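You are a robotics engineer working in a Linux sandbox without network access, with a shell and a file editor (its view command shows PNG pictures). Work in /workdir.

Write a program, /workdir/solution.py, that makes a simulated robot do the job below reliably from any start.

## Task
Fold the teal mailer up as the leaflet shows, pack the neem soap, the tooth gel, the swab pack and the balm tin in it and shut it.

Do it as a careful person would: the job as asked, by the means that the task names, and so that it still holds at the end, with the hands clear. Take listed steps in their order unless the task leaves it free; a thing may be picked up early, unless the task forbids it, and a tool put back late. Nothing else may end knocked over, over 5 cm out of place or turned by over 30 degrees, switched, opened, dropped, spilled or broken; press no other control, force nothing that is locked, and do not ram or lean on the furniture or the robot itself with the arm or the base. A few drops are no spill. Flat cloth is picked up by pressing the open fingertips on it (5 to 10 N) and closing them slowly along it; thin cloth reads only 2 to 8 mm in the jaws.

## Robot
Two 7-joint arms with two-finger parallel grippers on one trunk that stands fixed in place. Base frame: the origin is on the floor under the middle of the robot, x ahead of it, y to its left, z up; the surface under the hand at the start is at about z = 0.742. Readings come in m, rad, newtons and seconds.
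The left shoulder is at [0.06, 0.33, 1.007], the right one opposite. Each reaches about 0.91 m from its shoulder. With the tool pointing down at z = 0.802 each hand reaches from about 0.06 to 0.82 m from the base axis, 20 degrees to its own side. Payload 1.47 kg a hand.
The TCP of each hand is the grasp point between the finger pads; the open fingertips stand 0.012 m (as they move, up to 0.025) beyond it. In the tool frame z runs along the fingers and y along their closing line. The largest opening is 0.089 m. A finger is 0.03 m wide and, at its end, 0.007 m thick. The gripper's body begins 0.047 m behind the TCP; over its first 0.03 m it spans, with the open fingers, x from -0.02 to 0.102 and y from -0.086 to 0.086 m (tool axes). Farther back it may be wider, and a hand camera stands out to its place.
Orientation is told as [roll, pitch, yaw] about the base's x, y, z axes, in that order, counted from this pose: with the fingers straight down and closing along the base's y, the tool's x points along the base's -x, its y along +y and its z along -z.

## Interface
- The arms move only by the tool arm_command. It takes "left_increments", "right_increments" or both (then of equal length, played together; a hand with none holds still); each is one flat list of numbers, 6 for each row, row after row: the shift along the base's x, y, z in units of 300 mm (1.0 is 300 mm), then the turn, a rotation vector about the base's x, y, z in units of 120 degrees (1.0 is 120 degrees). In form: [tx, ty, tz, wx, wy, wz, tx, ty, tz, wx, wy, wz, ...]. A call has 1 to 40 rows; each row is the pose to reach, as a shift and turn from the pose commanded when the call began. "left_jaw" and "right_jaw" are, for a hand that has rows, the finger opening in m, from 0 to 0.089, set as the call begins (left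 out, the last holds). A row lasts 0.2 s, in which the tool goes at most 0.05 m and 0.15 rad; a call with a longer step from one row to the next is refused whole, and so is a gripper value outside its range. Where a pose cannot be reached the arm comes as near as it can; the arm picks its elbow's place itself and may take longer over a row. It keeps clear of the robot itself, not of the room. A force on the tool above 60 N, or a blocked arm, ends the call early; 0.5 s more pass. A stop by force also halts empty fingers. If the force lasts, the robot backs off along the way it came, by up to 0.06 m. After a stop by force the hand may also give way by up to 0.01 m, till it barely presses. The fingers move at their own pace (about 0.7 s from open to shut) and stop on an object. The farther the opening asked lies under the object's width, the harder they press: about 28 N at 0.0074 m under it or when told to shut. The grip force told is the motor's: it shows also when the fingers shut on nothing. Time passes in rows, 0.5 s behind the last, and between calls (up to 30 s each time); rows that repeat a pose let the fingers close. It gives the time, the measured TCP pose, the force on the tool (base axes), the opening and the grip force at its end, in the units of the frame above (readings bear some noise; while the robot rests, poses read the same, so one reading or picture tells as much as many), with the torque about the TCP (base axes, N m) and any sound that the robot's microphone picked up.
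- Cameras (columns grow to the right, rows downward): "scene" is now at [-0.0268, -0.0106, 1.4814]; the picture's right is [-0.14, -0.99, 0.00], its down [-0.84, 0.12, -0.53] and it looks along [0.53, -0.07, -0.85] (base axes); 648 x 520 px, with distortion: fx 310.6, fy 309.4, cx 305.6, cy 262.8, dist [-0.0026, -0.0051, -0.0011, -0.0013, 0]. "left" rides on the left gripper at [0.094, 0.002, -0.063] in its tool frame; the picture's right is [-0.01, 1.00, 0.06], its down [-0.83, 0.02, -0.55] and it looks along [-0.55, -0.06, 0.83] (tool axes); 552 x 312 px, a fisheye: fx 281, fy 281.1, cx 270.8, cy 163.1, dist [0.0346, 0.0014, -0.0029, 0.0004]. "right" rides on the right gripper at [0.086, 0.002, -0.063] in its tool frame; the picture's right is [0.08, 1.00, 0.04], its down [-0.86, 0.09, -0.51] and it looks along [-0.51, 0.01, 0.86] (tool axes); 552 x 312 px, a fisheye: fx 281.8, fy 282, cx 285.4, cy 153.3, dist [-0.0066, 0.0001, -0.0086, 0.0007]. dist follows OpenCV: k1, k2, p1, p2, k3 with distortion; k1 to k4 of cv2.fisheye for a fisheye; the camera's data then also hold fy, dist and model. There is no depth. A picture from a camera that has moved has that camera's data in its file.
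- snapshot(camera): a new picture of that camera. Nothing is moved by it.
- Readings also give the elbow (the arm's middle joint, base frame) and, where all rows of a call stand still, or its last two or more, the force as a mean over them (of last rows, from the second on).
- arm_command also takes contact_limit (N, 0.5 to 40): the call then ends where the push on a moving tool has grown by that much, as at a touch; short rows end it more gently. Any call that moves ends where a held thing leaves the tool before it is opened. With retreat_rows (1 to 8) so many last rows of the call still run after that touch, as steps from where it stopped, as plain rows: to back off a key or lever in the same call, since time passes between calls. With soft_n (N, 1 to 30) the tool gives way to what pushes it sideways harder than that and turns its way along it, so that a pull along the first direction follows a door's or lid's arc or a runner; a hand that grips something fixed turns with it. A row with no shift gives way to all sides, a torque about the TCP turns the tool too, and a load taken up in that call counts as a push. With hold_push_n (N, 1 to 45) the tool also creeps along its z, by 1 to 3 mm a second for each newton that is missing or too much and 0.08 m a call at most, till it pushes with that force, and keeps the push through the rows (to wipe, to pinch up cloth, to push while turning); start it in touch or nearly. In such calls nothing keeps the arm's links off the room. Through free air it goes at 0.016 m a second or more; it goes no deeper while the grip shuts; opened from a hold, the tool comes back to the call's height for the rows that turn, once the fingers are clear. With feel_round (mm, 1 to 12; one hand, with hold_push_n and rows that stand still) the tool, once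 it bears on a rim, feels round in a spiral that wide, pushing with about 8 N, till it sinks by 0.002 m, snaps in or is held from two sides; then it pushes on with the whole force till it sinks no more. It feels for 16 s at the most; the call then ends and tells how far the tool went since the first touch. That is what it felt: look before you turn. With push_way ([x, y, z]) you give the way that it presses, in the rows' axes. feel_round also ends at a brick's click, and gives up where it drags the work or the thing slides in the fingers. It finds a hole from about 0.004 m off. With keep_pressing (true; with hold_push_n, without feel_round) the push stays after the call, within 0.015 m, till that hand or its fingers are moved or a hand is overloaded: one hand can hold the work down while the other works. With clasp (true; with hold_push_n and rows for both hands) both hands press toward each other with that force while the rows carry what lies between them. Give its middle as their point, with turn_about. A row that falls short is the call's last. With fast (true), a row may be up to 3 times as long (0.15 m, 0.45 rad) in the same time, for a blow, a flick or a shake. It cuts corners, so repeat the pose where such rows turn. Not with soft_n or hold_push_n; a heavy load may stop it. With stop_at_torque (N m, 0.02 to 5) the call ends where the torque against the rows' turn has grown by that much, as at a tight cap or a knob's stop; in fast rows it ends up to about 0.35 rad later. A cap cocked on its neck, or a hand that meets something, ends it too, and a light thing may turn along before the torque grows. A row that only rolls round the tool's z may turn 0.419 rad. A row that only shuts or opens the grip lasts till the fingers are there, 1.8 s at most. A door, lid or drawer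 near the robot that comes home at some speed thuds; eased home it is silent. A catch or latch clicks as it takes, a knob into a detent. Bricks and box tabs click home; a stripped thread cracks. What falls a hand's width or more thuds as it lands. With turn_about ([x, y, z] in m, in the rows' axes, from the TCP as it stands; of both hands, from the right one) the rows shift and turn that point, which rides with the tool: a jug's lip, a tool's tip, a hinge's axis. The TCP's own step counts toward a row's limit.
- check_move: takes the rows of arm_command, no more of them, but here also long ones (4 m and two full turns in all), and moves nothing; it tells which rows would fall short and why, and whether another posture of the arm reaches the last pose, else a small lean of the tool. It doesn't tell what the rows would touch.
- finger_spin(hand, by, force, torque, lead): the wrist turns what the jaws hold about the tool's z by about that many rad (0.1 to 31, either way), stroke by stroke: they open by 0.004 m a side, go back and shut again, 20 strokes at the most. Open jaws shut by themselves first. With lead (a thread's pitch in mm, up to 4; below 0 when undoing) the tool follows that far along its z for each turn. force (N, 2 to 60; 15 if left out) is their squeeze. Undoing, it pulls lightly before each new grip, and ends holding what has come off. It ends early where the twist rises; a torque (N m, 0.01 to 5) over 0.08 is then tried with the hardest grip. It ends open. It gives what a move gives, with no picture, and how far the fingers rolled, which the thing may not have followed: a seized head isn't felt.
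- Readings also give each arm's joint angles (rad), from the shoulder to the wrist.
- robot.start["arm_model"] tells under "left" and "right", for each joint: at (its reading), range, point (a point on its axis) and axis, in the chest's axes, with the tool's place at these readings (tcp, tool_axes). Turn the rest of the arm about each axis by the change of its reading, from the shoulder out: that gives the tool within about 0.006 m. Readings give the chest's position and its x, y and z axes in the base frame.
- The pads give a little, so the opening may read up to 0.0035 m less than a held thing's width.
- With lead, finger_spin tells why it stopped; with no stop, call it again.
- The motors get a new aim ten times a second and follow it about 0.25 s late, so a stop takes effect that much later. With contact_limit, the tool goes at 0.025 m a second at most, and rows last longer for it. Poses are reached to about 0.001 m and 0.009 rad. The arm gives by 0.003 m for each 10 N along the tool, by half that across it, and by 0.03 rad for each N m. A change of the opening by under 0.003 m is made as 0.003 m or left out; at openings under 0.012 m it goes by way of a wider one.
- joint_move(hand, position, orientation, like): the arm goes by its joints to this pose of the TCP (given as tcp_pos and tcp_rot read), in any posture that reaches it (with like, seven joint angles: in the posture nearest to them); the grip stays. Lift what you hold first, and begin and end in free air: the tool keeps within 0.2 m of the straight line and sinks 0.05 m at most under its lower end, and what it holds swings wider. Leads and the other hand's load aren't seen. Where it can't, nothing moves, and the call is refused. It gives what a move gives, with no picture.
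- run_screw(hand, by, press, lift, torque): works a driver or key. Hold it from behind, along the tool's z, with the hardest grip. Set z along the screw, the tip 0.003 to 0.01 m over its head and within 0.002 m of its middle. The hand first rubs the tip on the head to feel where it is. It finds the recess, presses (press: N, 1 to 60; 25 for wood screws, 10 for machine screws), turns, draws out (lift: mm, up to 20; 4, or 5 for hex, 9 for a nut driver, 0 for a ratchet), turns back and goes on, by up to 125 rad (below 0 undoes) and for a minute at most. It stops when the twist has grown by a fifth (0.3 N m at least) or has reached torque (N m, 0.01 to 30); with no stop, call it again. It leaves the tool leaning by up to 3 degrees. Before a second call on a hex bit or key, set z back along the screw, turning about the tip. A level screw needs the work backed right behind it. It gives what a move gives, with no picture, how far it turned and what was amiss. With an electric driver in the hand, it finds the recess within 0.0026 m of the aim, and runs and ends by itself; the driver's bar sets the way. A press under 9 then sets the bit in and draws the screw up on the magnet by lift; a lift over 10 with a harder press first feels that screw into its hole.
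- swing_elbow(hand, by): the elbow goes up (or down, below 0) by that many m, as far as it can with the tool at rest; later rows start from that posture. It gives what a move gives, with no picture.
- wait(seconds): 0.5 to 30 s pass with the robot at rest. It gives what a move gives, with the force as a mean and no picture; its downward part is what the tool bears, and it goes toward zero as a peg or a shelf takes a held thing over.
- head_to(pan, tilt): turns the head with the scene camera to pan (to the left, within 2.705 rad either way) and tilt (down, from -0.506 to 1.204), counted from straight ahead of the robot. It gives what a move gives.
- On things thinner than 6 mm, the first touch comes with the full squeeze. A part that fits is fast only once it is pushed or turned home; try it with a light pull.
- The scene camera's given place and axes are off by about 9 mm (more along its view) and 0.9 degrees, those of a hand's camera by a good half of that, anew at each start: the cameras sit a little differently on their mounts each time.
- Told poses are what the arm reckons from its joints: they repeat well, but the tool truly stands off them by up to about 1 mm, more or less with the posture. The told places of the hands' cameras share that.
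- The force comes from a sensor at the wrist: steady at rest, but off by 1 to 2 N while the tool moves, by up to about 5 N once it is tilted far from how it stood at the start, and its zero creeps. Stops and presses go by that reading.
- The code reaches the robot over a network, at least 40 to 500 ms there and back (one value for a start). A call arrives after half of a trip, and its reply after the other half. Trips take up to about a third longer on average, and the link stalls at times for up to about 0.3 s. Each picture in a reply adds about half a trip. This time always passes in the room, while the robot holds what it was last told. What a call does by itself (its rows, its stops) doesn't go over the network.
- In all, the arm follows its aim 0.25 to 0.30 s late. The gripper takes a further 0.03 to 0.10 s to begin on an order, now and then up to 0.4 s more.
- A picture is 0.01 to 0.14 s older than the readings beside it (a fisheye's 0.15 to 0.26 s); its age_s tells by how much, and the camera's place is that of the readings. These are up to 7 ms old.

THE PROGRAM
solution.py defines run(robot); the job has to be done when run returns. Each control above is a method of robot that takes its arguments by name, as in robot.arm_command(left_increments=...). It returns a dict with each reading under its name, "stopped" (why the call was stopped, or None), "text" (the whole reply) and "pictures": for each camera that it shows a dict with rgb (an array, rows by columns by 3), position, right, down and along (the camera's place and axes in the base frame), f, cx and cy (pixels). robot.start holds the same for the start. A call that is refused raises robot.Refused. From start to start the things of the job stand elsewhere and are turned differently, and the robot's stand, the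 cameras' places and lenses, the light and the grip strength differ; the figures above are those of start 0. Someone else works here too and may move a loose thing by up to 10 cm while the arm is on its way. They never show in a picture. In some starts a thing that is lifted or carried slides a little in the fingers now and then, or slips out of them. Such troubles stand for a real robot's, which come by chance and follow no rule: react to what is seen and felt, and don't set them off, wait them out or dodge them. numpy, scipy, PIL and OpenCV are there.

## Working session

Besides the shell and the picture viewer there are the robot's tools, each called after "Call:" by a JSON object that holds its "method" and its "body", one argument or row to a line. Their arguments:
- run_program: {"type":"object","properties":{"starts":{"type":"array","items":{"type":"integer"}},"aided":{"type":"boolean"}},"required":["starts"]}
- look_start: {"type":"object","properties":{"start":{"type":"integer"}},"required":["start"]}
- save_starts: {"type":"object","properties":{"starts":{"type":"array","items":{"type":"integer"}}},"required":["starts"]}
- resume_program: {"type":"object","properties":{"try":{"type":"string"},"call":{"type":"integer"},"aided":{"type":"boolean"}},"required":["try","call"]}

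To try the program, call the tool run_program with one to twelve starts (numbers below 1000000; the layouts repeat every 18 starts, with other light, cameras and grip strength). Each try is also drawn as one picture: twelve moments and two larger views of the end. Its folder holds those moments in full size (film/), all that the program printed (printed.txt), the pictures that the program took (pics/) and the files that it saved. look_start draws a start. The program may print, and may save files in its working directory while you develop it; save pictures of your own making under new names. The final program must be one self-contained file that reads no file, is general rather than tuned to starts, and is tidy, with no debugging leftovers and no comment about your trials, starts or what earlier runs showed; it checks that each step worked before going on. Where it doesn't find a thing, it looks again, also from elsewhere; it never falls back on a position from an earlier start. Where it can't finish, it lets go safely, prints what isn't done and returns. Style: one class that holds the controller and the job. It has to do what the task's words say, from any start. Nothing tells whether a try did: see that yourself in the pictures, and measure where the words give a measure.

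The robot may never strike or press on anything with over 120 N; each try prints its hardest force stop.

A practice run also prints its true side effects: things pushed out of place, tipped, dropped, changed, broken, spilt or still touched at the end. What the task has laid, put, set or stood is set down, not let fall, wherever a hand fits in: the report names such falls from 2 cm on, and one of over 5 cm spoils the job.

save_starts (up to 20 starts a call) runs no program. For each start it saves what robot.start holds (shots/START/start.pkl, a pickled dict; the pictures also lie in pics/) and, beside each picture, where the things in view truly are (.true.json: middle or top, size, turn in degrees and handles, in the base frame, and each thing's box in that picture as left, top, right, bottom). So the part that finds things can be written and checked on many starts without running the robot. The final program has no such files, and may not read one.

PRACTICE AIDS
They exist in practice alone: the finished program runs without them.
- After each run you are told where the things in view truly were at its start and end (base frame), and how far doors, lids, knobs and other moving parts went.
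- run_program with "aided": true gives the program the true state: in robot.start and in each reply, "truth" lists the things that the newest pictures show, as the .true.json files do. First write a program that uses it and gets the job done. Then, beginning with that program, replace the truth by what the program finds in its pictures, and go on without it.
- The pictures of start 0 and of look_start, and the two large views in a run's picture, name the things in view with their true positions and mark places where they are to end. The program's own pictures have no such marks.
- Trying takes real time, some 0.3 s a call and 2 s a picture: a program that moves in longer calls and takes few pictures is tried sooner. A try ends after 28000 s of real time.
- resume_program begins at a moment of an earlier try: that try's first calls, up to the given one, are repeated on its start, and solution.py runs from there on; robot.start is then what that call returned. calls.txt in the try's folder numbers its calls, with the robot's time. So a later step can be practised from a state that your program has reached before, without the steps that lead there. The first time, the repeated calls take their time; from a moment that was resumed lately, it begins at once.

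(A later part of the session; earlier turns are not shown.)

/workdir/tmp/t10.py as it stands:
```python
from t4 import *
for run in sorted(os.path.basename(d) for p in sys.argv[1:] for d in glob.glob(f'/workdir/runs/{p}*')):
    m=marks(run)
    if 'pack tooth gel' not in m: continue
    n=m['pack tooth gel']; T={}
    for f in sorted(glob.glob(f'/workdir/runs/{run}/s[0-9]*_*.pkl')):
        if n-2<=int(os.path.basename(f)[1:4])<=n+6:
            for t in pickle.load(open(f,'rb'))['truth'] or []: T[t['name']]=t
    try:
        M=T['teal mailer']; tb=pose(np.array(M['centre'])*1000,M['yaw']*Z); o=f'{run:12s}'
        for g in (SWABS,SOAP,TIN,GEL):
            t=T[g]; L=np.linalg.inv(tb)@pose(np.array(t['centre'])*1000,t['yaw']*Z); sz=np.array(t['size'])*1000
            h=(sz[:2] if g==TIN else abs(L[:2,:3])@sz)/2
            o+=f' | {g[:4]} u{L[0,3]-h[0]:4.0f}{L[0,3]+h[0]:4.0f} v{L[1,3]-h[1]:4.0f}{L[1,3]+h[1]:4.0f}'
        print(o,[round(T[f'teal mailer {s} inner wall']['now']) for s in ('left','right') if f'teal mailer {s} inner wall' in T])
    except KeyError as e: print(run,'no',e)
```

Call:
{"method": "run_program", "body": {
  "starts": [4,9,10,13,17,21,22,27,28,30,34,39],
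  "aided": true
}}

```text
start 4: the program ran to its end; ended at 1415 s after 611 calls; force stops 0; side effects: none; picture: runs/069_start4/film.png
truly, at the start (base frame, m): teal mailer middle [0.47, 0.182, 0.736], turned -113.0 degrees; neem soap middle [0.35, 0.383, 0.744], turned 89.0 degrees; teal mailer inside top [0.474, 0.181, 0.738], turned -113.0 degrees; tooth gel middle [0.529, 0.421, 0.745], turned -54.0 degrees; swab pack middle [0.599, -0.207, 0.744], turned -73.0 degrees; balm tin middle [0.551, -0.117, 0.744], turned -9.0 degrees; teal mailer right back ear middle [0.494, 0.045, 0.736], turned to 0.0 degrees (shut 90.0, open 0.0); teal mailer right lid wing middle [0.571, 0.026, 0.736], turned to 0.0 degrees (shut 90.0, open 0.0); teal mailer left inner wall middle [0.54, 0.346, 0.736], turned to 0.0 degrees (shut 90.0, open 0.0); teal mailer right inner wall middle [0.401, 0.018, 0.736], turned to 0.0 degrees (shut 90.0, open 0.0); teal mailer left wall top middle [0.529, 0.321, 0.736], turned to 0.0 degrees (shut 90.0, open 0.0); teal mailer right wall top middle [0.411, 0.043, 0.736], turned to 0.0 degrees (shut 90.0, open 0.0); teal mailer right outer wall middle [0.422, 0.069, 0.736], turned to 0.0 degrees (shut 90.0, open 0.0); teal mailer left outer wall middle [0.518, 0.296, 0.736], turned to 0.0 degrees (shut 90.0, open 0.0); teal mailer left front ear middle [0.446, 0.32, 0.736], turned to -0.0 degrees (shut 90.0, open 0.0); teal mailer lid middle [0.61, 0.123, 0.736], turned to -0.0 degrees (shut 90.0, open 0.0)
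truly, at the end (base frame, m): teal mailer middle [0.474, -0.001, 0.736], turned -87.0 degrees; teal mailer inside top [0.478, -0.001, 0.738], turned -87.0 degrees; teal mailer left wall top middle [0.469, 0.094, 0.785], turned to 91.4 degrees (shut 90.0, open 0.0); teal mailer right wall top middle [0.479, -0.096, 0.785], turned to 92.3 degrees (shut 90.0, open 0.0); teal mailer right front ear middle [0.449, -0.098, 0.76], turned to 89.4 degrees (shut 90.0, open 0.0); teal mailer left outer wall middle [0.469, 0.097, 0.761], turned to 89.4 degrees (shut 90.0, open 0.0); teal mailer right outer wall middle [0.479, -0.1, 0.761], turned to 89.4 degrees (shut 90.0, open 0.0); teal mailer left inner wall middle [0.469, 0.09, 0.761], turned to 87.8 degrees (shut 90.0, open 0.0); teal mailer right inner wall middle [0.479, -0.093, 0.761], turned to 86.8 degrees (shut 90.0, open 0.0); teal mailer right lid wing middle [0.479, -0.088, 0.766], turned to 90.8 degrees (shut 90.0, open 0.0)
truly, parts that move: teal mailer right back ear turns from 90 (shut) to 0 (open) degrees: 0 at the start, -59.5 to 157.5 on the way, 89.4 at the end; teal mailer right lid wing turns from 90 (shut) to 0 (open) degrees: 0 at the start, 0 to 153 on the way, 90.8 at the end; teal mailer left inner wall turns from 90 (shut) to 0 (open) degrees: 0 at the start, 0 to 108.6 on the way, 87.8 at the end; teal mailer right inner wall turns from 90 (shut) to 0 (open) degrees: 0 at the start, 0 to 108.4 on the way, 86.8 at the end; teal mailer left wall top turns from 90 (shut) to 0 (open) degrees: 0 at the start, -0.2 to 98.6 on the way, 91.4 at the end; teal mailer right wall top turns from 90 (shut) to 0 (open) degrees: 0 at the start, 0 to 98.7 on the way, 92.3 at the end; teal mailer right outer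 wall turns from 90 (shut) to 0 (open) degrees: 0 at the start, 0 to 90.6 on the way, 89.4 at the end; teal mailer left outer wall turns from 90 (shut) to 0 (open) degrees: 0 at the start, 0 to 90.6 on the way, 89.4 at the end

start 9: the program ran to its end; ended at 1265 s after 604 calls; force stops 0; side effects: none; picture: runs/069_start9/film.png
truly, at the start (base frame, m): teal mailer middle [0.522, -0.137, 0.746], turned -70.0 degrees; neem soap middle [0.527, 0.197, 0.755], turned -113.0 degrees; teal mailer inside top [0.526, -0.136, 0.747], turned -70.0 degrees; tooth gel middle [0.425, -0.309, 0.754], turned 147.0 degrees; swab pack middle [0.48, 0.288, 0.754], turned 142.0 degrees; balm tin middle [0.476, -0.411, 0.753], turned 56.0 degrees; teal mailer left inner wall middle [0.462, 0.03, 0.746], turned to 0.0 degrees (shut 90.0, open 0.0); teal mailer left wall top middle [0.471, 0.005, 0.746], turned to 0.0 degrees (shut 90.0, open 0.0); teal mailer left outer wall middle [0.48, -0.021, 0.746], turned to -0.0 degrees (shut 90.0, open 0.0); teal mailer left back ear middle [0.553, -0.001, 0.746], turned to 0.0 degrees (shut 90.0, open 0.0); teal mailer left front ear middle [0.411, -0.052, 0.746], turned to -0.0 degrees (shut 90.0, open 0.0); teal mailer left lid wing middle [0.631, 0.013, 0.746], turned to 0.0 degrees (shut 90.0, open 0.0); teal mailer right front ear middle [0.491, -0.273, 0.746], turned to -0.0 degrees (shut 90.0, open 0.0); teal mailer front wall middle [0.45, -0.163, 0.746], turned to -0.0 degrees (shut 90.0, open 0.0); teal mailer back wall middle [0.595, -0.111, 0.746], turned to -0.0 degrees (shut 90.0, open 0.0); teal mailer lid middle [0.666, -0.085, 0.746], turned to -0.0 degrees (shut 90.0, open 0.0)
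truly, at the end (base frame, m): teal mailer middle [0.475, -0.002, 0.746], turned -88.0 degrees; teal mailer right wall top middle [0.477, -0.097, 0.795], turned to 89.9 degrees (shut 90.0, open 0.0); teal mailer left wall top middle [0.472, 0.093, 0.795], turned to 91.4 degrees (shut 90.0, open 0.0); teal mailer right front ear middle [0.447, -0.098, 0.769], turned to 89.4 degrees (shut 90.0, open 0.0); teal mailer right outer wall middle [0.477, -0.101, 0.771], turned to 89.4 degrees (shut 90.0, open 0.0); teal mailer left outer wall middle [0.472, 0.097, 0.771], turned to 89.4 degrees (shut 90.0, open 0.0); teal mailer right inner wall middle [0.477, -0.093, 0.771], turned to 89.3 degrees (shut 90.0, open 0.0); teal mailer right lid wing middle [0.477, -0.089, 0.775], turned to 91.3 degrees (shut 90.0, open 0.0); teal mailer left inner wall middle [0.472, 0.089, 0.771], turned to 87.8 degrees (shut 90.0, open 0.0)
truly, parts that move: teal mailer left inner wall turns from 90 (shut) to 0 (open) degrees: 0 at the start, 0 to 108.6 on the way, 87.8 at the end; teal mailer left wall top turns from 90 (shut) to 0 (open) degrees: 0 at the start, -0.2 to 98.2 on the way, 91.4 at the end; teal mailer left outer wall turns from 90 (shut) to 0 (open) degrees: -0 at the start, -0 to 90.6 on the way, 89.4 at the end; teal mailer left back ear turns from 90 (shut) to 0 (open) degrees: 0 at the start, -70.9 to 157.9 on the way, 89.4 at the end; teal mailer left front ear turns from 90 (shut) to 0 (open) degrees: -0 at the start, -20.3 to 153 on the way, 89.4 at the end; teal mailer left lid wing turns from 90 (shut) to 0 (open) degrees: 0 at the start, 0 to 154.2 on the way, 91.8 at the end; teal mailer right front ear turns from 90 (shut) to 0 (open) degrees: -0 at the start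, -20.3 to 152.6 on the way, 89.4 at the end; teal mailer front wall turns from 90 (shut) to 0 (open) degrees: -0 at the start, -0 to 143.4 on the way, 89.3 at the end

start 10: the program ran to its end; ended at 1336 s after 606 calls; force stops 0; side effects: none; picture: runs/069_start10/film.png
truly, at the start (base frame, m): teal mailer middle [0.495, -0.023, 0.742], turned -108.0 degrees; neem soap middle [0.632, 0.183, 0.75], turned 157.0 degrees; teal mailer inside top [0.499, -0.025, 0.744], turned -108.0 degrees; tooth gel middle [0.448, -0.344, 0.752], turned 131.0 degrees; swab pack middle [0.538, -0.39, 0.75], turned -88.0 degrees; balm tin middle [0.464, 0.22, 0.75], turned 68.0 degrees; teal mailer left inner wall middle [0.552, 0.146, 0.742], turned to 0.0 degrees (shut 90.0, open 0.0); teal mailer left front ear middle [0.461, 0.112, 0.742], turned to -0.0 degrees (shut 90.0, open 0.0); teal mailer left wall top middle [0.543, 0.12, 0.742], turned to 0.0 degrees (shut 90.0, open 0.0); teal mailer left outer wall middle [0.534, 0.093, 0.742], turned to -0.0 degrees (shut 90.0, open 0.0); teal mailer left back ear middle [0.604, 0.064, 0.742], turned to 0.0 degrees (shut 90.0, open 0.0); teal mailer front wall middle [0.423, 0.001, 0.742], turned to -0.0 degrees (shut 90.0, open 0.0); teal mailer right inner wall middle [0.439, -0.192, 0.742], turned to 0.0 degrees (shut 90.0, open 0.0); teal mailer left lid wing middle [0.674, 0.027, 0.742], turned to 0.0 degrees (shut 90.0, open 0.0); teal mailer right wall top middle [0.448, -0.166, 0.742], turned to 0.0 degrees (shut 90.0, open 0.0); teal mailer back wall middle [0.569, -0.048, 0.742], turned to -0.0 degrees (shut 90.0, open 0.0)
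truly, at the end (base frame, m): teal mailer middle [0.468, 0.0, 0.742], turned -87.0 degrees; teal mailer left wall top middle [0.463, 0.095, 0.791], turned to 91.8 degrees (shut 90.0, open 0.0); teal mailer right wall top middle [0.473, -0.095, 0.791], turned to 91.6 degrees (shut 90.0, open 0.0); teal mailer right front ear middle [0.443, -0.097, 0.766], turned to 89.4 degrees (shut 90.0, open 0.0); teal mailer left outer wall middle [0.463, 0.098, 0.767], turned to 89.4 degrees (shut 90.0, open 0.0); teal mailer right outer wall middle [0.474, -0.099, 0.767], turned to 89.4 degrees (shut 90.0, open 0.0); teal mailer left inner wall middle [0.463, 0.091, 0.767], turned to 87.4 degrees (shut 90.0, open 0.0); teal mailer right inner wall middle [0.473, -0.091, 0.767], turned to 87.6 degrees (shut 90.0, open 0.0); teal mailer right lid wing middle [0.473, -0.086, 0.771], turned to 93.3 degrees (shut 90.0, open 0.0)
truly, parts that move: teal mailer left inner wall turns from 90 (shut) to 0 (open) degrees: 0 at the start, 0 to 109.9 on the way, 87.4 at the end; teal mailer left front ear turns from 90 (shut) to 0 (open) degrees: -0 at the start, -6 to 154.8 on the way, 89.4 at the end; teal mailer left wall top turns from 90 (shut) to 0 (open) degrees: 0 at the start, -0.2 to 98.3 on the way, 91.8 at the end; teal mailer left outer wall turns from 90 (shut) to 0 (open) degrees: -0 at the start, -0 to 90.6 on the way, 89.4 at the end; teal mailer left back ear turns from 90 (shut) to 0 (open) degrees: 0 at the start, -29.4 to 156.2 on the way, 89.4 at the end; teal mailer front wall turns from 90 (shut) to 0 (open) degrees: -0 at the start, -0 to 137.4 on the way, 89.3 at the end; teal mailer right inner wall turns from 90 (shut) to 0 (open) degrees: 0 at the start, 0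 to 108.8 on the way, 87.6 at the end; teal mailer left lid wing turns from 90 (shut) to 0 (open) degrees: 0 at the start, 0 to 152.5 on the way, 88.9 at the end

start 13: the program ran to its end; ended at 1112 s after 603 calls; force stops 0; side effects: none; picture: runs/069_start13/film.png
truly, at the start (base frame, m): teal mailer middle [0.48, -0.024, 0.735], turned -108.0 degrees; neem soap middle [0.618, -0.244, 0.743], turned 148.0 degrees; teal mailer inside top [0.484, -0.026, 0.736], turned -108.0 degrees; tooth gel middle [0.555, -0.364, 0.743], turned -101.0 degrees; swab pack middle [0.497, 0.342, 0.742], turned -28.0 degrees; balm tin middle [0.385, 0.348, 0.743], turned -64.0 degrees; teal mailer right inner wall middle [0.424, -0.194, 0.735], turned to 0.0 degrees (shut 90.0, open 0.0); teal mailer right wall top middle [0.433, -0.168, 0.735], turned to 0.0 degrees (shut 90.0, open 0.0); teal mailer right outer wall middle [0.442, -0.141, 0.735], turned to 0.0 degrees (shut 90.0, open 0.0); teal mailer right back ear middle [0.515, -0.16, 0.735], turned to 0.0 degrees (shut 90.0, open 0.0); teal mailer right front ear middle [0.371, -0.112, 0.735], turned to -0.0 degrees (shut 90.0, open 0.0); teal mailer right lid wing middle [0.593, -0.172, 0.735], turned to 0.0 degrees (shut 90.0, open 0.0); teal mailer back wall middle [0.553, -0.049, 0.735], turned to -0.0 degrees (shut 90.0, open 0.0); teal mailer left front ear middle [0.445, 0.111, 0.735], turned to -0.0 degrees (shut 90.0, open 0.0); teal mailer front wall middle [0.407, 0.0, 0.735], turned to 0.0 degrees (shut 90.0, open 0.0); teal mailer lid middle [0.625, -0.072, 0.735], turned to -0.0 degrees (shut 90.0, open 0.0)
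truly, at the end (base frame, m): teal mailer inside top [0.478, -0.001, 0.736], turned -87.0 degrees; teal mailer left wall top middle [0.47, 0.094, 0.784], turned to 91.6 degrees (shut 90.0, open 0.0); teal mailer right wall top middle [0.479, -0.097, 0.784], turned to 92.4 degrees (shut 90.0, open 0.0); teal mailer left outer wall middle [0.469, 0.097, 0.76], turned to 89.4 degrees (shut 90.0, open 0.0); teal mailer right outer wall middle [0.479, -0.1, 0.76], turned to 89.4 degrees (shut 90.0, open 0.0); teal mailer left inner wall middle [0.47, 0.09, 0.76], turned to 87.5 degrees (shut 90.0, open 0.0); teal mailer right inner wall middle [0.478, -0.093, 0.76], turned to 86.7 degrees (shut 90.0, open 0.0); teal mailer right lid wing middle [0.478, -0.088, 0.764], turned to 90.8 degrees (shut 90.0, open 0.0)
truly, parts that move: teal mailer right inner wall turns from 90 (shut) to 0 (open) degrees: 0 at the start, 0 to 109.3 on the way, 86.7 at the end; teal mailer right wall top turns from 90 (shut) to 0 (open) degrees: 0 at the start, 0 to 98.6 on the way, 92.4 at the end; teal mailer right outer wall turns from 90 (shut) to 0 (open) degrees: 0 at the start, 0 to 90.5 on the way, 89.4 at the end; teal mailer right back ear turns from 90 (shut) to 0 (open) degrees: 0 at the start, -27.2 to 155.4 on the way, 89.4 at the end; teal mailer right front ear turns from 90 (shut) to 0 (open) degrees: -0 at the start, -21.9 to 151.1 on the way, 89.4 at the end; teal mailer right lid wing turns from 90 (shut) to 0 (open) degrees: 0 at the start, 0 to 152.8 on the way, 90.8 at the end; teal mailer back wall turns from 90 (shut) to 0 (open) degrees: -0 at the start, -0 to 148.8 on the way, 91.1 at the end; teal mailer left front ear turns from 90 (shut) to 0 (open) degrees: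 -0 at the start, -21.9 to 151.4 on the way, 89.4 at the end

start 17: the program ran to its end; ended at 1343 s after 701 calls; force stops 0; side effects: none; picture: runs/069_start17/film.png
truly, at the start (base frame, m): teal mailer middle [0.644, -0.086, 0.74], turned 128.0 degrees; neem soap middle [0.653, 0.184, 0.747], turned -1.0 degrees; teal mailer inside top [0.64, -0.088, 0.741], turned 128.0 degrees; tooth gel middle [0.514, 0.241, 0.748], turned 102.0 degrees; swab pack middle [0.555, -0.335, 0.747], turned 150.0 degrees; balm tin middle [0.396, -0.44, 0.747], turned 50.0 degrees; teal mailer right inner wall middle [0.534, 0.054, 0.74], turned to 0.0 degrees (shut 90.0, open 0.0); teal mailer right wall top middle [0.55, 0.033, 0.74], turned to 0.0 degrees (shut 90.0, open 0.0); teal mailer tuck flap middle [0.467, -0.224, 0.74], turned to -0.0 degrees (shut 90.0, open 0.0); teal mailer right outer wall middle [0.568, 0.011, 0.74], turned to -0.0 degrees (shut 90.0, open 0.0); teal mailer right back ear middle [0.511, -0.04, 0.74], turned to 0.0 degrees (shut 90.0, open 0.0); teal mailer lid middle [0.524, -0.18, 0.74], turned to -0.0 degrees (shut 90.0, open 0.0); teal mailer right front ear middle [0.631, 0.053, 0.74], turned to -0.0 degrees (shut 90.0, open 0.0); teal mailer left lid wing middle [0.587, -0.263, 0.74], turned to 0.0 degrees (shut 90.0, open 0.0); teal mailer right lid wing middle [0.458, -0.098, 0.74], turned to 0.0 degrees (shut 90.0, open 0.0); teal mailer back wall middle [0.583, -0.133, 0.74], turned to -0.0 degrees (shut 90.0, open 0.0)
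truly, at the end (base frame, m): teal mailer right wall top middle [0.474, -0.097, 0.789], turned to 92.0 degrees (shut 90.0, open 0.0); teal mailer left wall top middle [0.468, 0.093, 0.789], turned to 90.6 degrees (shut 90.0, open 0.0); teal mailer right front ear middle [0.444, -0.098, 0.763], turned to 89.4 degrees (shut 90.0, open 0.0); teal mailer right outer wall middle [0.474, -0.101, 0.764], turned to 89.4 degrees (shut 90.0, open 0.0); teal mailer left outer wall middle [0.468, 0.096, 0.764], turned to 89.4 degrees (shut 90.0, open 0.0); teal mailer right inner wall middle [0.474, -0.094, 0.764], turned to 87.1 degrees (shut 90.0, open 0.0); teal mailer right lid wing middle [0.474, -0.089, 0.769], turned to 88.9 degrees (shut 90.0, open 0.0); teal mailer left inner wall middle [0.468, 0.089, 0.765], turned to 88.5 degrees (shut 90.0, open 0.0)
truly, parts that move: teal mailer right inner wall turns from 90 (shut) to 0 (open) degrees: 0 at the start, 0 to 107.5 on the way, 87.1 at the end; teal mailer right wall top turns from 90 (shut) to 0 (open) degrees: 0 at the start, 0 to 98.7 on the way, 92 at the end; teal mailer tuck flap turns from 90 (shut) to 0 (open) degrees: -0 at the start, -0.3 to 111.6 on the way, 87.9 at the end; teal mailer right outer wall turns from 90 (shut) to 0 (open) degrees: -0 at the start, -0 to 90.6 on the way, 89.4 at the end; teal mailer right back ear turns from 90 (shut) to 0 (open) degrees: 0 at the start, -57.5 to 158.2 on the way, 89.4 at the end; teal mailer lid turns from 90 (shut) to 0 (open) degrees: -0 at the start, -3.4 to 91.5 on the way, 91.5 at the end; teal mailer right front ear turns from 90 (shut) to 0 (open) degrees: -0 at the start, -13 to 153.9 on the way, 89.4 at the end; teal mailer left lid wing turns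 from 90 (shut) to 0 (open) degrees: 0 at the start, 0 to 152.8 on the way, 91.1 at the end

start 21: the program ran to its end; ended at 1366 s after 665 calls; force stops 0; side effects: none; picture: runs/069_start21/film.png
truly, at the start (base frame, m): teal mailer middle [0.452, 0.055, 0.734], turned -78.0 degrees; neem soap middle [0.404, -0.347, 0.742], turned 142.0 degrees; teal mailer inside top [0.456, 0.056, 0.736], turned -78.0 degrees; tooth gel middle [0.389, -0.229, 0.743], turned 40.0 degrees; swab pack middle [0.589, 0.31, 0.742], turned -95.0 degrees; balm tin middle [0.431, 0.344, 0.742], turned 116.0 degrees; teal mailer left back ear middle [0.501, 0.186, 0.734], turned to 0.0 degrees (shut 90.0, open 0.0); teal mailer left wall top middle [0.419, 0.202, 0.734], turned to 0.0 degrees (shut 90.0, open 0.0); teal mailer left inner wall middle [0.414, 0.229, 0.734], turned to 0.0 degrees (shut 90.0, open 0.0); teal mailer left outer wall middle [0.425, 0.175, 0.734], turned to 0.0 degrees (shut 90.0, open 0.0); teal mailer left lid wing middle [0.579, 0.19, 0.734], turned to 0.0 degrees (shut 90.0, open 0.0); teal mailer left front ear middle [0.353, 0.154, 0.734], turned to -0.0 degrees (shut 90.0, open 0.0); teal mailer back wall middle [0.527, 0.072, 0.734], turned to -0.0 degrees (shut 90.0, open 0.0); teal mailer lid middle [0.601, 0.088, 0.734], turned to -0.0 degrees (shut 90.0, open 0.0); teal mailer front wall middle [0.377, 0.039, 0.734], turned to -0.0 degrees (shut 90.0, open 0.0); teal mailer right front ear middle [0.403, -0.076, 0.734], turned to -0.0 degrees (shut 90.0, open 0.0)
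truly, at the end (base frame, m): teal mailer inside top [0.465, 0.0, 0.736], turned -89.0 degrees; balm tin middle [0.444, -0.051, 0.745], turned 11.0 degrees; teal mailer left wall top middle [0.459, 0.095, 0.783], turned to 92.3 degrees (shut 90.0, open 0.0); teal mailer right wall top middle [0.463, -0.095, 0.783], turned to 92.5 degrees (shut 90.0, open 0.0); teal mailer right front ear middle [0.433, -0.096, 0.758], turned to 89.4 degrees (shut 90.0, open 0.0); teal mailer left lid wing middle [0.457, 0.087, 0.776], turned to 90.5 degrees (shut 90.0, open 0.0); teal mailer right lid wing middle [0.461, -0.087, 0.776], turned to 91.0 degrees (shut 90.0, open 0.0); teal mailer left outer wall middle [0.459, 0.098, 0.759], turned to 89.4 degrees (shut 90.0, open 0.0); teal mailer right outer wall middle [0.464, -0.099, 0.759], turned to 89.4 degrees (shut 90.0, open 0.0); teal mailer left inner wall middle [0.459, 0.091, 0.759], turned to 86.8 degrees (shut 90.0, open 0.0); teal mailer right inner wall middle [0.463, -0.091, 0.759], turned to 86.7 degrees (shut 90.0, open 0.0)
truly, parts that move: teal mailer left back ear turns from 90 (shut) to 0 (open) degrees: 0 at the start, -53.3 to 156.6 on the way, 89.4 at the end; teal mailer left wall top turns from 90 (shut) to 0 (open) degrees: 0 at the start, -0.2 to 98.2 on the way, 92.3 at the end; teal mailer left inner wall turns from 90 (shut) to 0 (open) degrees: 0 at the start, 0 to 108.8 on the way, 86.8 at the end; teal mailer left outer wall turns from 90 (shut) to 0 (open) degrees: 0 at the start, -0.1 to 90.6 on the way, 89.4 at the end; teal mailer left lid wing turns from 90 (shut) to 0 (open) degrees: 0 at the start, 0 to 153.5 on the way, 90.5 at the end; teal mailer left front ear turns from 90 (shut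) to 0 (open) degrees: -0 at the start, -23 to 152.5 on the way, 89.4 at the end; teal mailer back wall turns from 90 (shut) to 0 (open) degrees: -0 at the start, -0 to 155.1 on the way, 89.7 at the end; teal mailer lid turns from 90 (shut) to 0 (open) degrees: -0 at the start, -2.8 to 79.2 on the way, 79.1 at the end

start 22: the program ran to its end; ended at 509 s after 219 calls; force stops 0; side effects: none; picture: runs/069_start22/film.png
truly, at the start (base frame, m): teal mailer middle [0.47, 0.182, 0.736], turned -113.0 degrees; neem soap middle [0.35, 0.383, 0.744], turned 89.0 degrees; teal mailer inside top [0.474, 0.181, 0.738], turned -113.0 degrees; tooth gel middle [0.529, 0.421, 0.745], turned -54.0 degrees; swab pack middle [0.599, -0.207, 0.744], turned -73.0 degrees; balm tin middle [0.551, -0.117, 0.744], turned -9.0 degrees; teal mailer left inner wall middle [0.54, 0.346, 0.736], turned to 0.0 degrees (shut 90.0, open 0.0); teal mailer left front ear middle [0.446, 0.32, 0.736], turned to -0.0 degrees (shut 90.0, open 0.0); teal mailer left wall top middle [0.529, 0.321, 0.736], turned to 0.0 degrees (shut 90.0, open 0.0); teal mailer left outer wall middle [0.518, 0.296, 0.736], turned to 0.0 degrees (shut 90.0, open 0.0); teal mailer right inner wall middle [0.401, 0.018, 0.736], turned to 0.0 degrees (shut 90.0, open 0.0); teal mailer left back ear middle [0.586, 0.261, 0.736], turned to 0.0 degrees (shut 90.0, open 0.0); teal mailer right back ear middle [0.494, 0.045, 0.736], turned to 0.0 degrees (shut 90.0, open 0.0); teal mailer right wall top middle [0.411, 0.043, 0.736], turned to 0.0 degrees (shut 90.0, open 0.0); teal mailer right outer wall middle [0.422, 0.069, 0.736], turned to 0.0 degrees (shut 90.0, open 0.0); teal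 mailer right lid wing middle [0.571, 0.026, 0.736], turned to 0.0 degrees (shut 90.0, open 0.0)
truly, at the end (base frame, m): teal mailer middle [0.421, 0.027, 0.736], turned -85.0 degrees; neem soap middle [0.408, 0.427, 0.744], turned 89.0 degrees; teal mailer inside top [0.425, 0.027, 0.738], turned -85.0 degrees; tooth gel middle [0.544, 0.457, 0.745], turned -55.0 degrees; swab pack middle [0.532, -0.325, 0.744], turned -73.0 degrees; balm tin middle [0.631, -0.397, 0.744], turned -9.0 degrees; teal mailer left inner wall middle [0.406, 0.204, 0.737], turned to -0.0 degrees (shut 90.0, open 0.0); teal mailer left wall top middle [0.408, 0.177, 0.736], turned to 0.0 degrees (shut 90.0, open 0.0); teal mailer left outer wall middle [0.411, 0.149, 0.736], turned to 0.1 degrees (shut 90.0, open 0.0); teal mailer left front ear middle [0.336, 0.138, 0.737], turned to 0.3 degrees (shut 90.0, open 0.0); teal mailer right inner wall middle [0.436, -0.151, 0.736], turned to 0.0 degrees (shut 90.0, open 0.0); teal mailer left back ear middle [0.486, 0.15, 0.736], turned to 0.1 degrees (shut 90.0, open 0.0); teal mailer right wall top middle [0.434, -0.124, 0.736], turned to 0.0 degrees (shut 90.0, open 0.0); teal mailer right front ear middle [0.355, -0.097, 0.736], turned to 0.0 degrees (shut 90.0, open 0.0); teal mailer right outer wall middle [0.431, -0.096, 0.736], turned to 0.0 degrees (shut 90.0, open 0.0); teal mailer left lid wing middle [0.565, 0.144, 0.736], turned to 0.0 degrees (shut 90.0, open 0.0)
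truly, parts that move: teal mailer left inner wall turns from 90 (shut) to 0 (open) degrees: 0 at the start, 0 to 0 on the way, -0 at the end; teal mailer left front ear turns from 90 (shut) to 0 (open) degrees: -0 at the start, -0 to 0.3 on the way, 0.3 at the end; teal mailer left wall top turns from 90 (shut) to 0 (open) degrees: 0 at the start, 0 to 0 on the way, 0 at the end; teal mailer left outer wall turns from 90 (shut) to 0 (open) degrees: 0 at the start, 0 to 0.1 on the way, 0.1 at the end; teal mailer right inner wall turns from 90 (shut) to 0 (open) degrees: 0 at the start, 0 to 0 on the way, 0 at the end; teal mailer left back ear turns from 90 (shut) to 0 (open) degrees: 0 at the start, 0 to 0.1 on the way, 0.1 at the end; teal mailer right back ear turns from 90 (shut) to 0 (open) degrees: 0 at the start, 0 to 0 on the way, 0 at the end; teal mailer right wall top turns from 90 (shut) to 0 (open) degrees: 0 at the start, 0 to 0 on the way, 0 at the end

start 27: the program ran to its end; ended at 1157 s after 594 calls; force stops 0; side effects: none; picture: runs/069_start27/film.png
truly, at the start (base frame, m): teal mailer middle [0.522, -0.137, 0.746], turned -70.0 degrees; neem soap middle [0.527, 0.197, 0.755], turned -113.0 degrees; teal mailer inside top [0.526, -0.136, 0.747], turned -70.0 degrees; tooth gel middle [0.425, -0.309, 0.754], turned 147.0 degrees; swab pack middle [0.48, 0.288, 0.754], turned 142.0 degrees; balm tin middle [0.476, -0.411, 0.753], turned 56.0 degrees; teal mailer left inner wall middle [0.462, 0.03, 0.746], turned to 0.0 degrees (shut 90.0, open 0.0); teal mailer left wall top middle [0.471, 0.005, 0.746], turned to 0.0 degrees (shut 90.0, open 0.0); teal mailer left outer wall middle [0.48, -0.021, 0.746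], turned to -0.0 degrees (shut 90.0, open 0.0); teal mailer right front ear middle [0.491, -0.273, 0.746], turned to -0.0 degrees (shut 90.0, open 0.0); teal mailer left back ear middle [0.553, -0.001, 0.746], turned to 0.0 degrees (shut 90.0, open 0.0); teal mailer left front ear middle [0.411, -0.052, 0.746], turned to -0.0 degrees (shut 90.0, open 0.0); teal mailer front wall middle [0.45, -0.163, 0.746], turned to -0.0 degrees (shut 90.0, open 0.0); teal mailer right outer wall middle [0.564, -0.253, 0.746], turned to -0.0 degrees (shut 90.0, open 0.0); teal mailer right wall top middle [0.574, -0.279, 0.746], turned to 0.0 degrees (shut 90.0, open 0.0); teal mailer left lid wing middle [0.631, 0.013, 0.746], turned to 0.0 degrees (shut 90.0, open 0.0)
truly, at the end (base frame, m): teal mailer inside top [0.476, -0.002, 0.747], turned -89.0 degrees; teal mailer right wall top middle [0.474, -0.097, 0.795], turned to 92.3 degrees (shut 90.0, open 0.0); teal mailer left wall top middle [0.471, 0.093, 0.795], turned to 92.4 degrees (shut 90.0, open 0.0); teal mailer right outer wall middle [0.474, -0.1, 0.771], turned to 89.4 degrees (shut 90.0, open 0.0); teal mailer left outer wall middle [0.471, 0.097, 0.771], turned to 89.4 degrees (shut 90.0, open 0.0); teal mailer right inner wall middle [0.474, -0.093, 0.771], turned to 86.8 degrees (shut 90.0, open 0.0); teal mailer right lid wing middle [0.474, -0.088, 0.775], turned to 92.5 degrees (shut 90.0, open 0.0); teal mailer left inner wall middle [0.471, 0.089, 0.771], turned to 86.8 degrees (shut 90.0, open 0.0)
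truly, parts that move: teal mailer left inner wall turns from 90 (shut) to 0 (open) degrees: 0 at the start, 0 to 108.6 on the way, 86.8 at the end; teal mailer left wall top turns from 90 (shut) to 0 (open) degrees: 0 at the start, -0.2 to 98.3 on the way, 92.4 at the end; teal mailer left outer wall turns from 90 (shut) to 0 (open) degrees: -0 at the start, -0.1 to 90.6 on the way, 89.4 at the end; teal mailer right front ear turns from 90 (shut) to 0 (open) degrees: -0 at the start, -18.6 to 153.4 on the way, 89.4 at the end; teal mailer left back ear turns from 90 (shut) to 0 (open) degrees: 0 at the start, -53.7 to 156.3 on the way, 89.4 at the end; teal mailer left front ear turns from 90 (shut) to 0 (open) degrees: -0 at the start, -18.6 to 154.8 on the way, 89.4 at the end; teal mailer front wall turns from 90 (shut) to 0 (open) degrees: -0 at the start, -0 to 142.8 on the way, 89.4 at the end; teal mailer right outer wall turns from 90 (shut) to 0 (open) degrees: -0 at the start, -0 to 90.6 on the way, 89.4 at the end

start 28: the program ran to its end; ended at 1280 s after 588 calls; force stops 0; side effects: none; picture: runs/069_start28/film.png
truly, at the start (base frame, m): teal mailer middle [0.495, -0.023, 0.742], turned -108.0 degrees; neem soap middle [0.632, 0.183, 0.75], turned 157.0 degrees; teal mailer inside top [0.499, -0.025, 0.744], turned -108.0 degrees; tooth gel middle [0.448, -0.344, 0.752], turned 131.0 degrees; swab pack middle [0.538, -0.39, 0.75], turned -88.0 degrees; balm tin middle [0.464, 0.22, 0.75], turned 68.0 degrees; teal mailer left front ear middle [0.461, 0.112, 0.742], turned to -0.0 degrees (shut 90.0, open 0.0); teal mailer left outer wall middle [0.534, 0.093, 0.742], turned to -0.0 degrees (shut 90.0, open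 0.0); teal mailer left wall top middle [0.543, 0.12, 0.742], turned to 0.0 degrees (shut 90.0, open 0.0); teal mailer left inner wall middle [0.552, 0.146, 0.742], turned to 0.0 degrees (shut 90.0, open 0.0); teal mailer front wall middle [0.423, 0.001, 0.742], turned to -0.0 degrees (shut 90.0, open 0.0); teal mailer left back ear middle [0.604, 0.064, 0.742], turned to 0.0 degrees (shut 90.0, open 0.0); teal mailer right inner wall middle [0.439, -0.192, 0.742], turned to 0.0 degrees (shut 90.0, open 0.0); teal mailer back wall middle [0.569, -0.048, 0.742], turned to -0.0 degrees (shut 90.0, open 0.0); teal mailer right wall top middle [0.448, -0.166, 0.742], turned to 0.0 degrees (shut 90.0, open 0.0); teal mailer right outer wall middle [0.457, -0.14, 0.742], turned to -0.0 degrees (shut 90.0, open 0.0)
truly, at the end (base frame, m): teal mailer inside top [0.479, 0.0, 0.744], turned -88.0 degrees; teal mailer left wall top middle [0.471, 0.095, 0.791], turned to 92.3 degrees (shut 90.0, open 0.0); teal mailer right wall top middle [0.478, -0.095, 0.791], turned to 91.6 degrees (shut 90.0, open 0.0); teal mailer right front ear middle [0.448, -0.096, 0.766], turned to 89.4 degrees (shut 90.0, open 0.0); teal mailer left outer wall middle [0.471, 0.098, 0.767], turned to 89.4 degrees (shut 90.0, open 0.0); teal mailer right outer wall middle [0.478, -0.098, 0.767], turned to 89.4 degrees (shut 90.0, open 0.0); teal mailer right inner wall middle [0.478, -0.091, 0.767], turned to 87.5 degrees (shut 90.0, open 0.0); teal mailer right lid wing middle [0.478, -0.086, 0.772], turned to 94.1 degrees (shut 90.0, open 0.0)
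truly, parts that move: teal mailer left front ear turns from 90 (shut) to 0 (open) degrees: -0 at the start, -13 to 155.8 on the way, 89.4 at the end; teal mailer left outer wall turns from 90 (shut) to 0 (open) degrees: -0 at the start, -0 to 90.6 on the way, 89.4 at the end; teal mailer left wall top turns from 90 (shut) to 0 (open) degrees: 0 at the start, -0.2 to 98.3 on the way, 92.3 at the end; teal mailer left inner wall turns from 90 (shut) to 0 (open) degrees: 0 at the start, 0 to 108.4 on the way, 86.8 at the end; teal mailer front wall turns from 90 (shut) to 0 (open) degrees: -0 at the start, -0 to 140.7 on the way, 89.3 at the end; teal mailer left back ear turns from 90 (shut) to 0 (open) degrees: 0 at the start, -37.4 to 153.6 on the way, 89.4 at the end; teal mailer right inner wall turns from 90 (shut) to 0 (open) degrees: 0 at the start, 0 to 107.2 on the way, 87.5 at the end; teal mailer back wall turns from 90 (shut) to 0 (open) degrees: -0 at the start, -0 to 151.1 on the way, 91.1 at the end

start 30: the program ran to its end; ended at 1288 s after 656 calls; force stops 0; side effects: none; picture: runs/069_start30/film.png
truly, at the start (base frame, m): teal mailer middle [0.55, 0.161, 0.733], turned 116.0 degrees; neem soap middle [0.695, -0.256, 0.742], turned 142.0 degrees; teal mailer inside top [0.546, 0.159, 0.734], turned 116.0 degrees; tooth gel middle [0.731, 0.343, 0.741], turned 76.0 degrees; swab pack middle [0.578, -0.114, 0.74], turned 166.0 degrees; balm tin middle [0.543, 0.393, 0.741], turned -124.0 degrees; teal mailer left lid wing middle [0.457, 0.0, 0.733], turned to 0.0 degrees (shut 90.0, open 0.0); teal mailer right back ear middle [0.431, 0.234, 0.733], turned to 0.0 degrees (shut 90.0, open 0.0); teal mailer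 left back ear middle [0.533, 0.022, 0.733], turned to 0.0 degrees (shut 90.0, open 0.0); teal mailer right lid wing middle [0.366, 0.188, 0.733], turned to 0.0 degrees (shut 90.0, open 0.0); teal mailer right outer wall middle [0.496, 0.272, 0.733], turned to 0.0 degrees (shut 90.0, open 0.0); teal mailer right wall top middle [0.484, 0.297, 0.733], turned to 0.0 degrees (shut 90.0, open 0.0); teal mailer right inner wall middle [0.472, 0.321, 0.733], turned to 0.0 degrees (shut 90.0, open 0.0); teal mailer back wall middle [0.48, 0.127, 0.733], turned to -0.0 degrees (shut 90.0, open 0.0); teal mailer tuck flap middle [0.348, 0.063, 0.733], turned to -0.0 degrees (shut 90.0, open 0.0); teal mailer lid middle [0.413, 0.095, 0.733], turned to -0.0 degrees (shut 90.0, open 0.0)
truly, at the end (base frame, m): teal mailer inside top [0.479, 0.0, 0.734], turned -87.0 degrees; teal mailer left wall top middle [0.47, 0.095, 0.782], turned to 92.4 degrees (shut 90.0, open 0.0); teal mailer right wall top middle [0.48, -0.095, 0.782], turned to 92.4 degrees (shut 90.0, open 0.0); teal mailer right front ear middle [0.45, -0.097, 0.756], turned to 89.4 degrees (shut 90.0, open 0.0); teal mailer left outer wall middle [0.47, 0.098, 0.758], turned to 89.4 degrees (shut 90.0, open 0.0); teal mailer right outer wall middle [0.48, -0.099, 0.758], turned to 89.4 degrees (shut 90.0, open 0.0); teal mailer left inner wall middle [0.47, 0.091, 0.758], turned to 86.8 degrees (shut 90.0, open 0.0); teal mailer right inner wall middle [0.48, -0.092, 0.758], turned to 86.7 degrees (shut 90.0, open 0.0); teal mailer right lid wing middle [0.48, -0.088, 0.762], turned to 88.7 degrees (shut 90.0, open 0.0)
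truly, parts that move: teal mailer left lid wing turns from 90 (shut) to 0 (open) degrees: 0 at the start, 0 to 154.5 on the way, 91.9 at the end; teal mailer right back ear turns from 90 (shut) to 0 (open) degrees: 0 at the start, -36.6 to 152.4 on the way, 89.4 at the end; teal mailer left back ear turns from 90 (shut) to 0 (open) degrees: 0 at the start, -36.6 to 156.2 on the way, 89.4 at the end; teal mailer right lid wing turns from 90 (shut) to 0 (open) degrees: 0 at the start, 0 to 153 on the way, 88.7 at the end; teal mailer right outer wall turns from 90 (shut) to 0 (open) degrees: 0 at the start, 0 to 90.5 on the way, 89.4 at the end; teal mailer right wall top turns from 90 (shut) to 0 (open) degrees: 0 at the start, 0 to 98.4 on the way, 92.4 at the end; teal mailer right inner wall turns from 90 (shut) to 0 (open) degrees: 0 at the start, 0 to 108.4 on the way, 86.7 at the end; teal mailer back wall turns from 90 (shut) to 0 (open) degrees: -0 at the start, -0 to 151.5 on the way, 91.1 at the end

start 34: the program ran to its end; ended at 1156 s after 590 calls; force stops 0; side effects: none; picture: runs/069_start34/film.png
truly, at the start (base frame, m): teal mailer middle [0.57, 0.069, 0.735], turned -100.0 degrees; neem soap middle [0.456, 0.369, 0.743], turned 65.0 degrees; teal mailer inside top [0.574, 0.068, 0.737], turned -100.0 degrees; tooth gel middle [0.424, 0.23, 0.744], turned -103.0 degrees; swab pack middle [0.59, -0.329, 0.743], turned -176.0 degrees; balm tin middle [0.573, -0.268, 0.743], turned -89.0 degrees; teal mailer right inner wall middle [0.541, -0.107, 0.735], turned to 0.0 degrees (shut 90.0, open 0.0); teal mailer right front ear middle [0.476, -0.035, 0.735], turned to -0.0 degrees (shut 90.0, open 0.0); teal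 mailer right wall top middle [0.545, -0.08, 0.735], turned to 0.0 degrees (shut 90.0, open 0.0); teal mailer right outer wall middle [0.55, -0.053, 0.735], turned to -0.0 degrees (shut 90.0, open 0.0); teal mailer left front ear middle [0.515, 0.197, 0.735], turned to -0.0 degrees (shut 90.0, open 0.0); teal mailer right back ear middle [0.625, -0.06, 0.735], turned to 0.0 degrees (shut 90.0, open 0.0); teal mailer front wall middle [0.494, 0.081, 0.735], turned to -0.0 degrees (shut 90.0, open 0.0); teal mailer left outer wall middle [0.591, 0.19, 0.735], turned to -0.0 degrees (shut 90.0, open 0.0); teal mailer left wall top middle [0.595, 0.217, 0.735], turned to 0.0 degrees (shut 90.0, open 0.0); teal mailer left inner wall middle [0.6, 0.244, 0.735], turned to 0.0 degrees (shut 90.0, open 0.0)
truly, at the end (base frame, m): teal mailer right wall top middle [0.472, -0.1, 0.784], turned to 92.2 degrees (shut 90.0, open 0.0); teal mailer right front ear middle [0.442, -0.1, 0.759], turned to 89.4 degrees (shut 90.0, open 0.0); teal mailer left wall top middle [0.471, 0.091, 0.784], turned to 92.3 degrees (shut 90.0, open 0.0); teal mailer right outer wall middle [0.472, -0.103, 0.76], turned to 89.4 degrees (shut 90.0, open 0.0); teal mailer right inner wall middle [0.472, -0.096, 0.76], turned to 86.9 degrees (shut 90.0, open 0.0); teal mailer left outer wall middle [0.471, 0.094, 0.76], turned to 89.4 degrees (shut 90.0, open 0.0); teal mailer right lid wing middle [0.472, -0.09, 0.765], turned to 92.8 degrees (shut 90.0, open 0.0); teal mailer left inner wall middle [0.471, 0.087, 0.76], turned to 86.9 degrees (shut 90.0, open 0.0)
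truly, parts that move: teal mailer right inner wall turns from 90 (shut) to 0 (open) degrees: 0 at the start, 0 to 109.3 on the way, 86.9 at the end; teal mailer right front ear turns from 90 (shut) to 0 (open) degrees: -0 at the start, -10.4 to 154.8 on the way, 89.4 at the end; teal mailer right wall top turns from 90 (shut) to 0 (open) degrees: 0 at the start, 0 to 98.4 on the way, 92.2 at the end; teal mailer right outer wall turns from 90 (shut) to 0 (open) degrees: -0 at the start, -0 to 90.6 on the way, 89.4 at the end; teal mailer left front ear turns from 90 (shut) to 0 (open) degrees: -0 at the start, -10.4 to 154.6 on the way, 89.4 at the end; teal mailer right back ear turns from 90 (shut) to 0 (open) degrees: 0 at the start, -64.1 to 156.7 on the way, 89.4 at the end; teal mailer front wall turns from 90 (shut) to 0 (open) degrees: -0 at the start, -0 to 139.5 on the way, 89.3 at the end; teal mailer left outer wall turns from 90 (shut) to 0 (open) degrees: -0 at the start, -0.1 to 90.6 on the way, 89.4 at the end

start 39: the program ran to its end; ended at 1162 s after 564 calls; force stops 0; side effects: none; picture: runs/069_start39/film.png
truly, at the start (base frame, m): teal mailer middle [0.452, 0.055, 0.734], turned -78.0 degrees; neem soap middle [0.404, -0.347, 0.742], turned 142.0 degrees; teal mailer inside top [0.456, 0.056, 0.736], turned -78.0 degrees; tooth gel middle [0.389, -0.229, 0.743], turned 40.0 degrees; swab pack middle [0.589, 0.31, 0.742], turned -95.0 degrees; balm tin middle [0.431, 0.344, 0.742], turned 116.0 degrees; teal mailer left inner wall middle [0.414, 0.229, 0.734], turned to 0.0 degrees (shut 90.0, open 0.0); teal mailer left wall top middle [0.419, 0.202, 0.734], turned to 0.0 degrees (shut 90.0, open 0.0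); teal mailer left outer wall middle [0.425, 0.175, 0.734], turned to 0.0 degrees (shut 90.0, open 0.0); teal mailer left back ear middle [0.501, 0.186, 0.734], turned to 0.0 degrees (shut 90.0, open 0.0); teal mailer left front ear middle [0.353, 0.154, 0.734], turned to -0.0 degrees (shut 90.0, open 0.0); teal mailer left lid wing middle [0.579, 0.19, 0.734], turned to 0.0 degrees (shut 90.0, open 0.0); teal mailer back wall middle [0.527, 0.072, 0.734], turned to -0.0 degrees (shut 90.0, open 0.0); teal mailer front wall middle [0.377, 0.039, 0.734], turned to -0.0 degrees (shut 90.0, open 0.0); teal mailer right inner wall middle [0.49, -0.119, 0.734], turned to 0.0 degrees (shut 90.0, open 0.0); teal mailer lid middle [0.601, 0.088, 0.734], turned to -0.0 degrees (shut 90.0, open 0.0)
truly, at the end (base frame, m): teal mailer right wall top middle [0.474, -0.1, 0.783], turned to 92.2 degrees (shut 90.0, open 0.0); teal mailer left wall top middle [0.47, 0.091, 0.783], turned to 92.8 degrees (shut 90.0, open 0.0); teal mailer right front ear middle [0.444, -0.1, 0.758], turned to 89.4 degrees (shut 90.0, open 0.0); teal mailer right outer wall middle [0.474, -0.103, 0.759], turned to 89.4 degrees (shut 90.0, open 0.0); teal mailer left outer wall middle [0.47, 0.094, 0.759], turned to 89.4 degrees (shut 90.0, open 0.0); teal mailer right inner wall middle [0.474, -0.096, 0.759], turned to 87.0 degrees (shut 90.0, open 0.0); teal mailer right lid wing middle [0.474, -0.09, 0.764], turned to 93.8 degrees (shut 90.0, open 0.0); teal mailer left inner wall middle [0.47, 0.087, 0.759], turned to 86.3 degrees (shut 90.0, open 0.0)
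truly, parts that move: teal mailer left inner wall turns from 90 (shut) to 0 (open) degrees: 0 at the start, 0 to 107.8 on the way, 86.3 at the end; teal mailer left wall top turns from 90 (shut) to 0 (open) degrees: 0 at the start, -0.2 to 98.3 on the way, 92.8 at the end; teal mailer left outer wall turns from 90 (shut) to 0 (open) degrees: 0 at the start, -0.1 to 90.6 on the way, 89.4 at the end; teal mailer left back ear turns from 90 (shut) to 0 (open) degrees: 0 at the start, -61.8 to 157 on the way, 89.4 at the end; teal mailer left front ear turns from 90 (shut) to 0 (open) degrees: -0 at the start, -27.8 to 153.9 on the way, 89.4 at the end; teal mailer left lid wing turns from 90 (shut) to 0 (open) degrees: 0 at the start, 0 to 153.7 on the way, 89.5 at the end; teal mailer back wall turns from 90 (shut) to 0 (open) degrees: -0 at the start, -0 to 157.2 on the way, 91.1 at the end; teal mailer front wall turns from 90 (shut) to 0 (open) degrees: -0 at the start, -0 to 146.1 on the way, 89.3 at the end
```

```bash
cd /workdir; ./ls_ 12 | cut -c1-130; for d in runs/069*; do echo $d $(grep -oE "LID=[0-9-]+" $d/log.txt | tail -3 | tr '\n' ' ') $(grep locate $d/log.txt | tail -1 | grep -oE "\[90, .*\]"); done; cd tmp; python3 t10.py 069_start21
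```

```text
== runs/069_start10 ## end call 606 t=1336
      1 LETGO stopped in row 6 (left hand): the held thing left the tool; the commanded pose is now the measured one [pack:1231, s
      1 The mailer is folded, packed and shut.
== runs/069_start13 ## end call 603 t=1112
      1 LETGO the left hand met something on its way [fold_front:928, slide_to_brink:873, make_room:821, park:806, pick:737]
      1 The mailer is folded, packed and shut.
== runs/069_start17 ## end call 701 t=1343
      1 LETGO the jaws did not take the balm tin [pack:1231, stow:1163, pick:738, squeeze:763]
      1 LETGO stopped in row 10 (right hand): the held thing left the tool; the commanded pose is now the measured one [pack:1231,
      1 LETGO stopped in row 10 (right hand): the held thing left the tool; the commanded pose is now the measured one [pack:1231,
      1 LETGO the left wing does not stay folded [fold_wing:1297]
      1 The mailer is folded, packed and shut.
== runs/069_start21 ## end call 665 t=1366
      5 LETGO the lid does not go down all the way [shut_lid:1404, press_lid:1379]
      1 Stopped: the lid does not go down all the way.  Not done: shutting the lid, taking the hands away.
== runs/069_start22 ## end call 219 t=509
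      5 LETGO the front wall does not stand [fold_front:942]
      1 Stopped: the front wall does not stand.  Not done: folding the front wall, lifting the lid, folding the back wall, folding
== runs/069_start27 ## end call 594 t=1157
      1 The mailer is folded, packed and shut.
== runs/069_start28 ## end call 588 t=1280
      1 LETGO the jaws did not take the balm tin [fold_front:928, slide_to_brink:873, make_room:821, park:806, pick:738, squeeze:7
      1 The mailer is folded, packed and shut.
== runs/069_start30 ## end call 656 t=1287
      1 LETGO the swab pack has slipped [pack:1231, stow:1173, check_hold:1150]
      1 The mailer is folded, packed and shut.
== runs/069_start34 ## end call 590 t=1156
      1 The mailer is folded, packed and shut.
== runs/069_start39 ## end call 564 t=1162
      1 The mailer is folded, packed and shut.
== runs/069_start4 ## end call 611 t=1415
      1 The mailer is folded, packed and shut.
== runs/069_start9 ## end call 604 t=1265
      1 The mailer is folded, packed and shut.
runs/069_start10 LID=72 LID=74 LID=92 [90, 90, 88] M[0,0,1]
runs/069_start13 LID=74 LID=76 LID=92 [90, 90, 96]
runs/069_start17 LID=74 LID=76 LID=92 [90, 91, 88]
runs/069_start21 LID=72 LID=75 LID=78
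runs/069_start22
runs/069_start27 LID=71 LID=73 LID=91 [90, 91, 96]
runs/069_start28 LID=72 LID=76 LID=92 [90, 90, 88]
runs/069_start30 LID=74 LID=75 LID=91 [90, 90, 96]
runs/069_start34 LID=74 LID=89 LID=92 [90, 91, 96]
runs/069_start39 LID=70 LID=73 LID=90 [90, 90, 96]
runs/069_start4 LID=75 LID=78 LID=92 [90, 91, 88]
runs/069_start9 LID=72 LID=75 LID=92 [90, 90, 88]
069_start21  | swab u  -2  80 v  12  51 | neem u -73  -3 v   5  49 | balm u  25  73 v -43   5 | toot u -87   2 v -37 -11 [87, 87]
```

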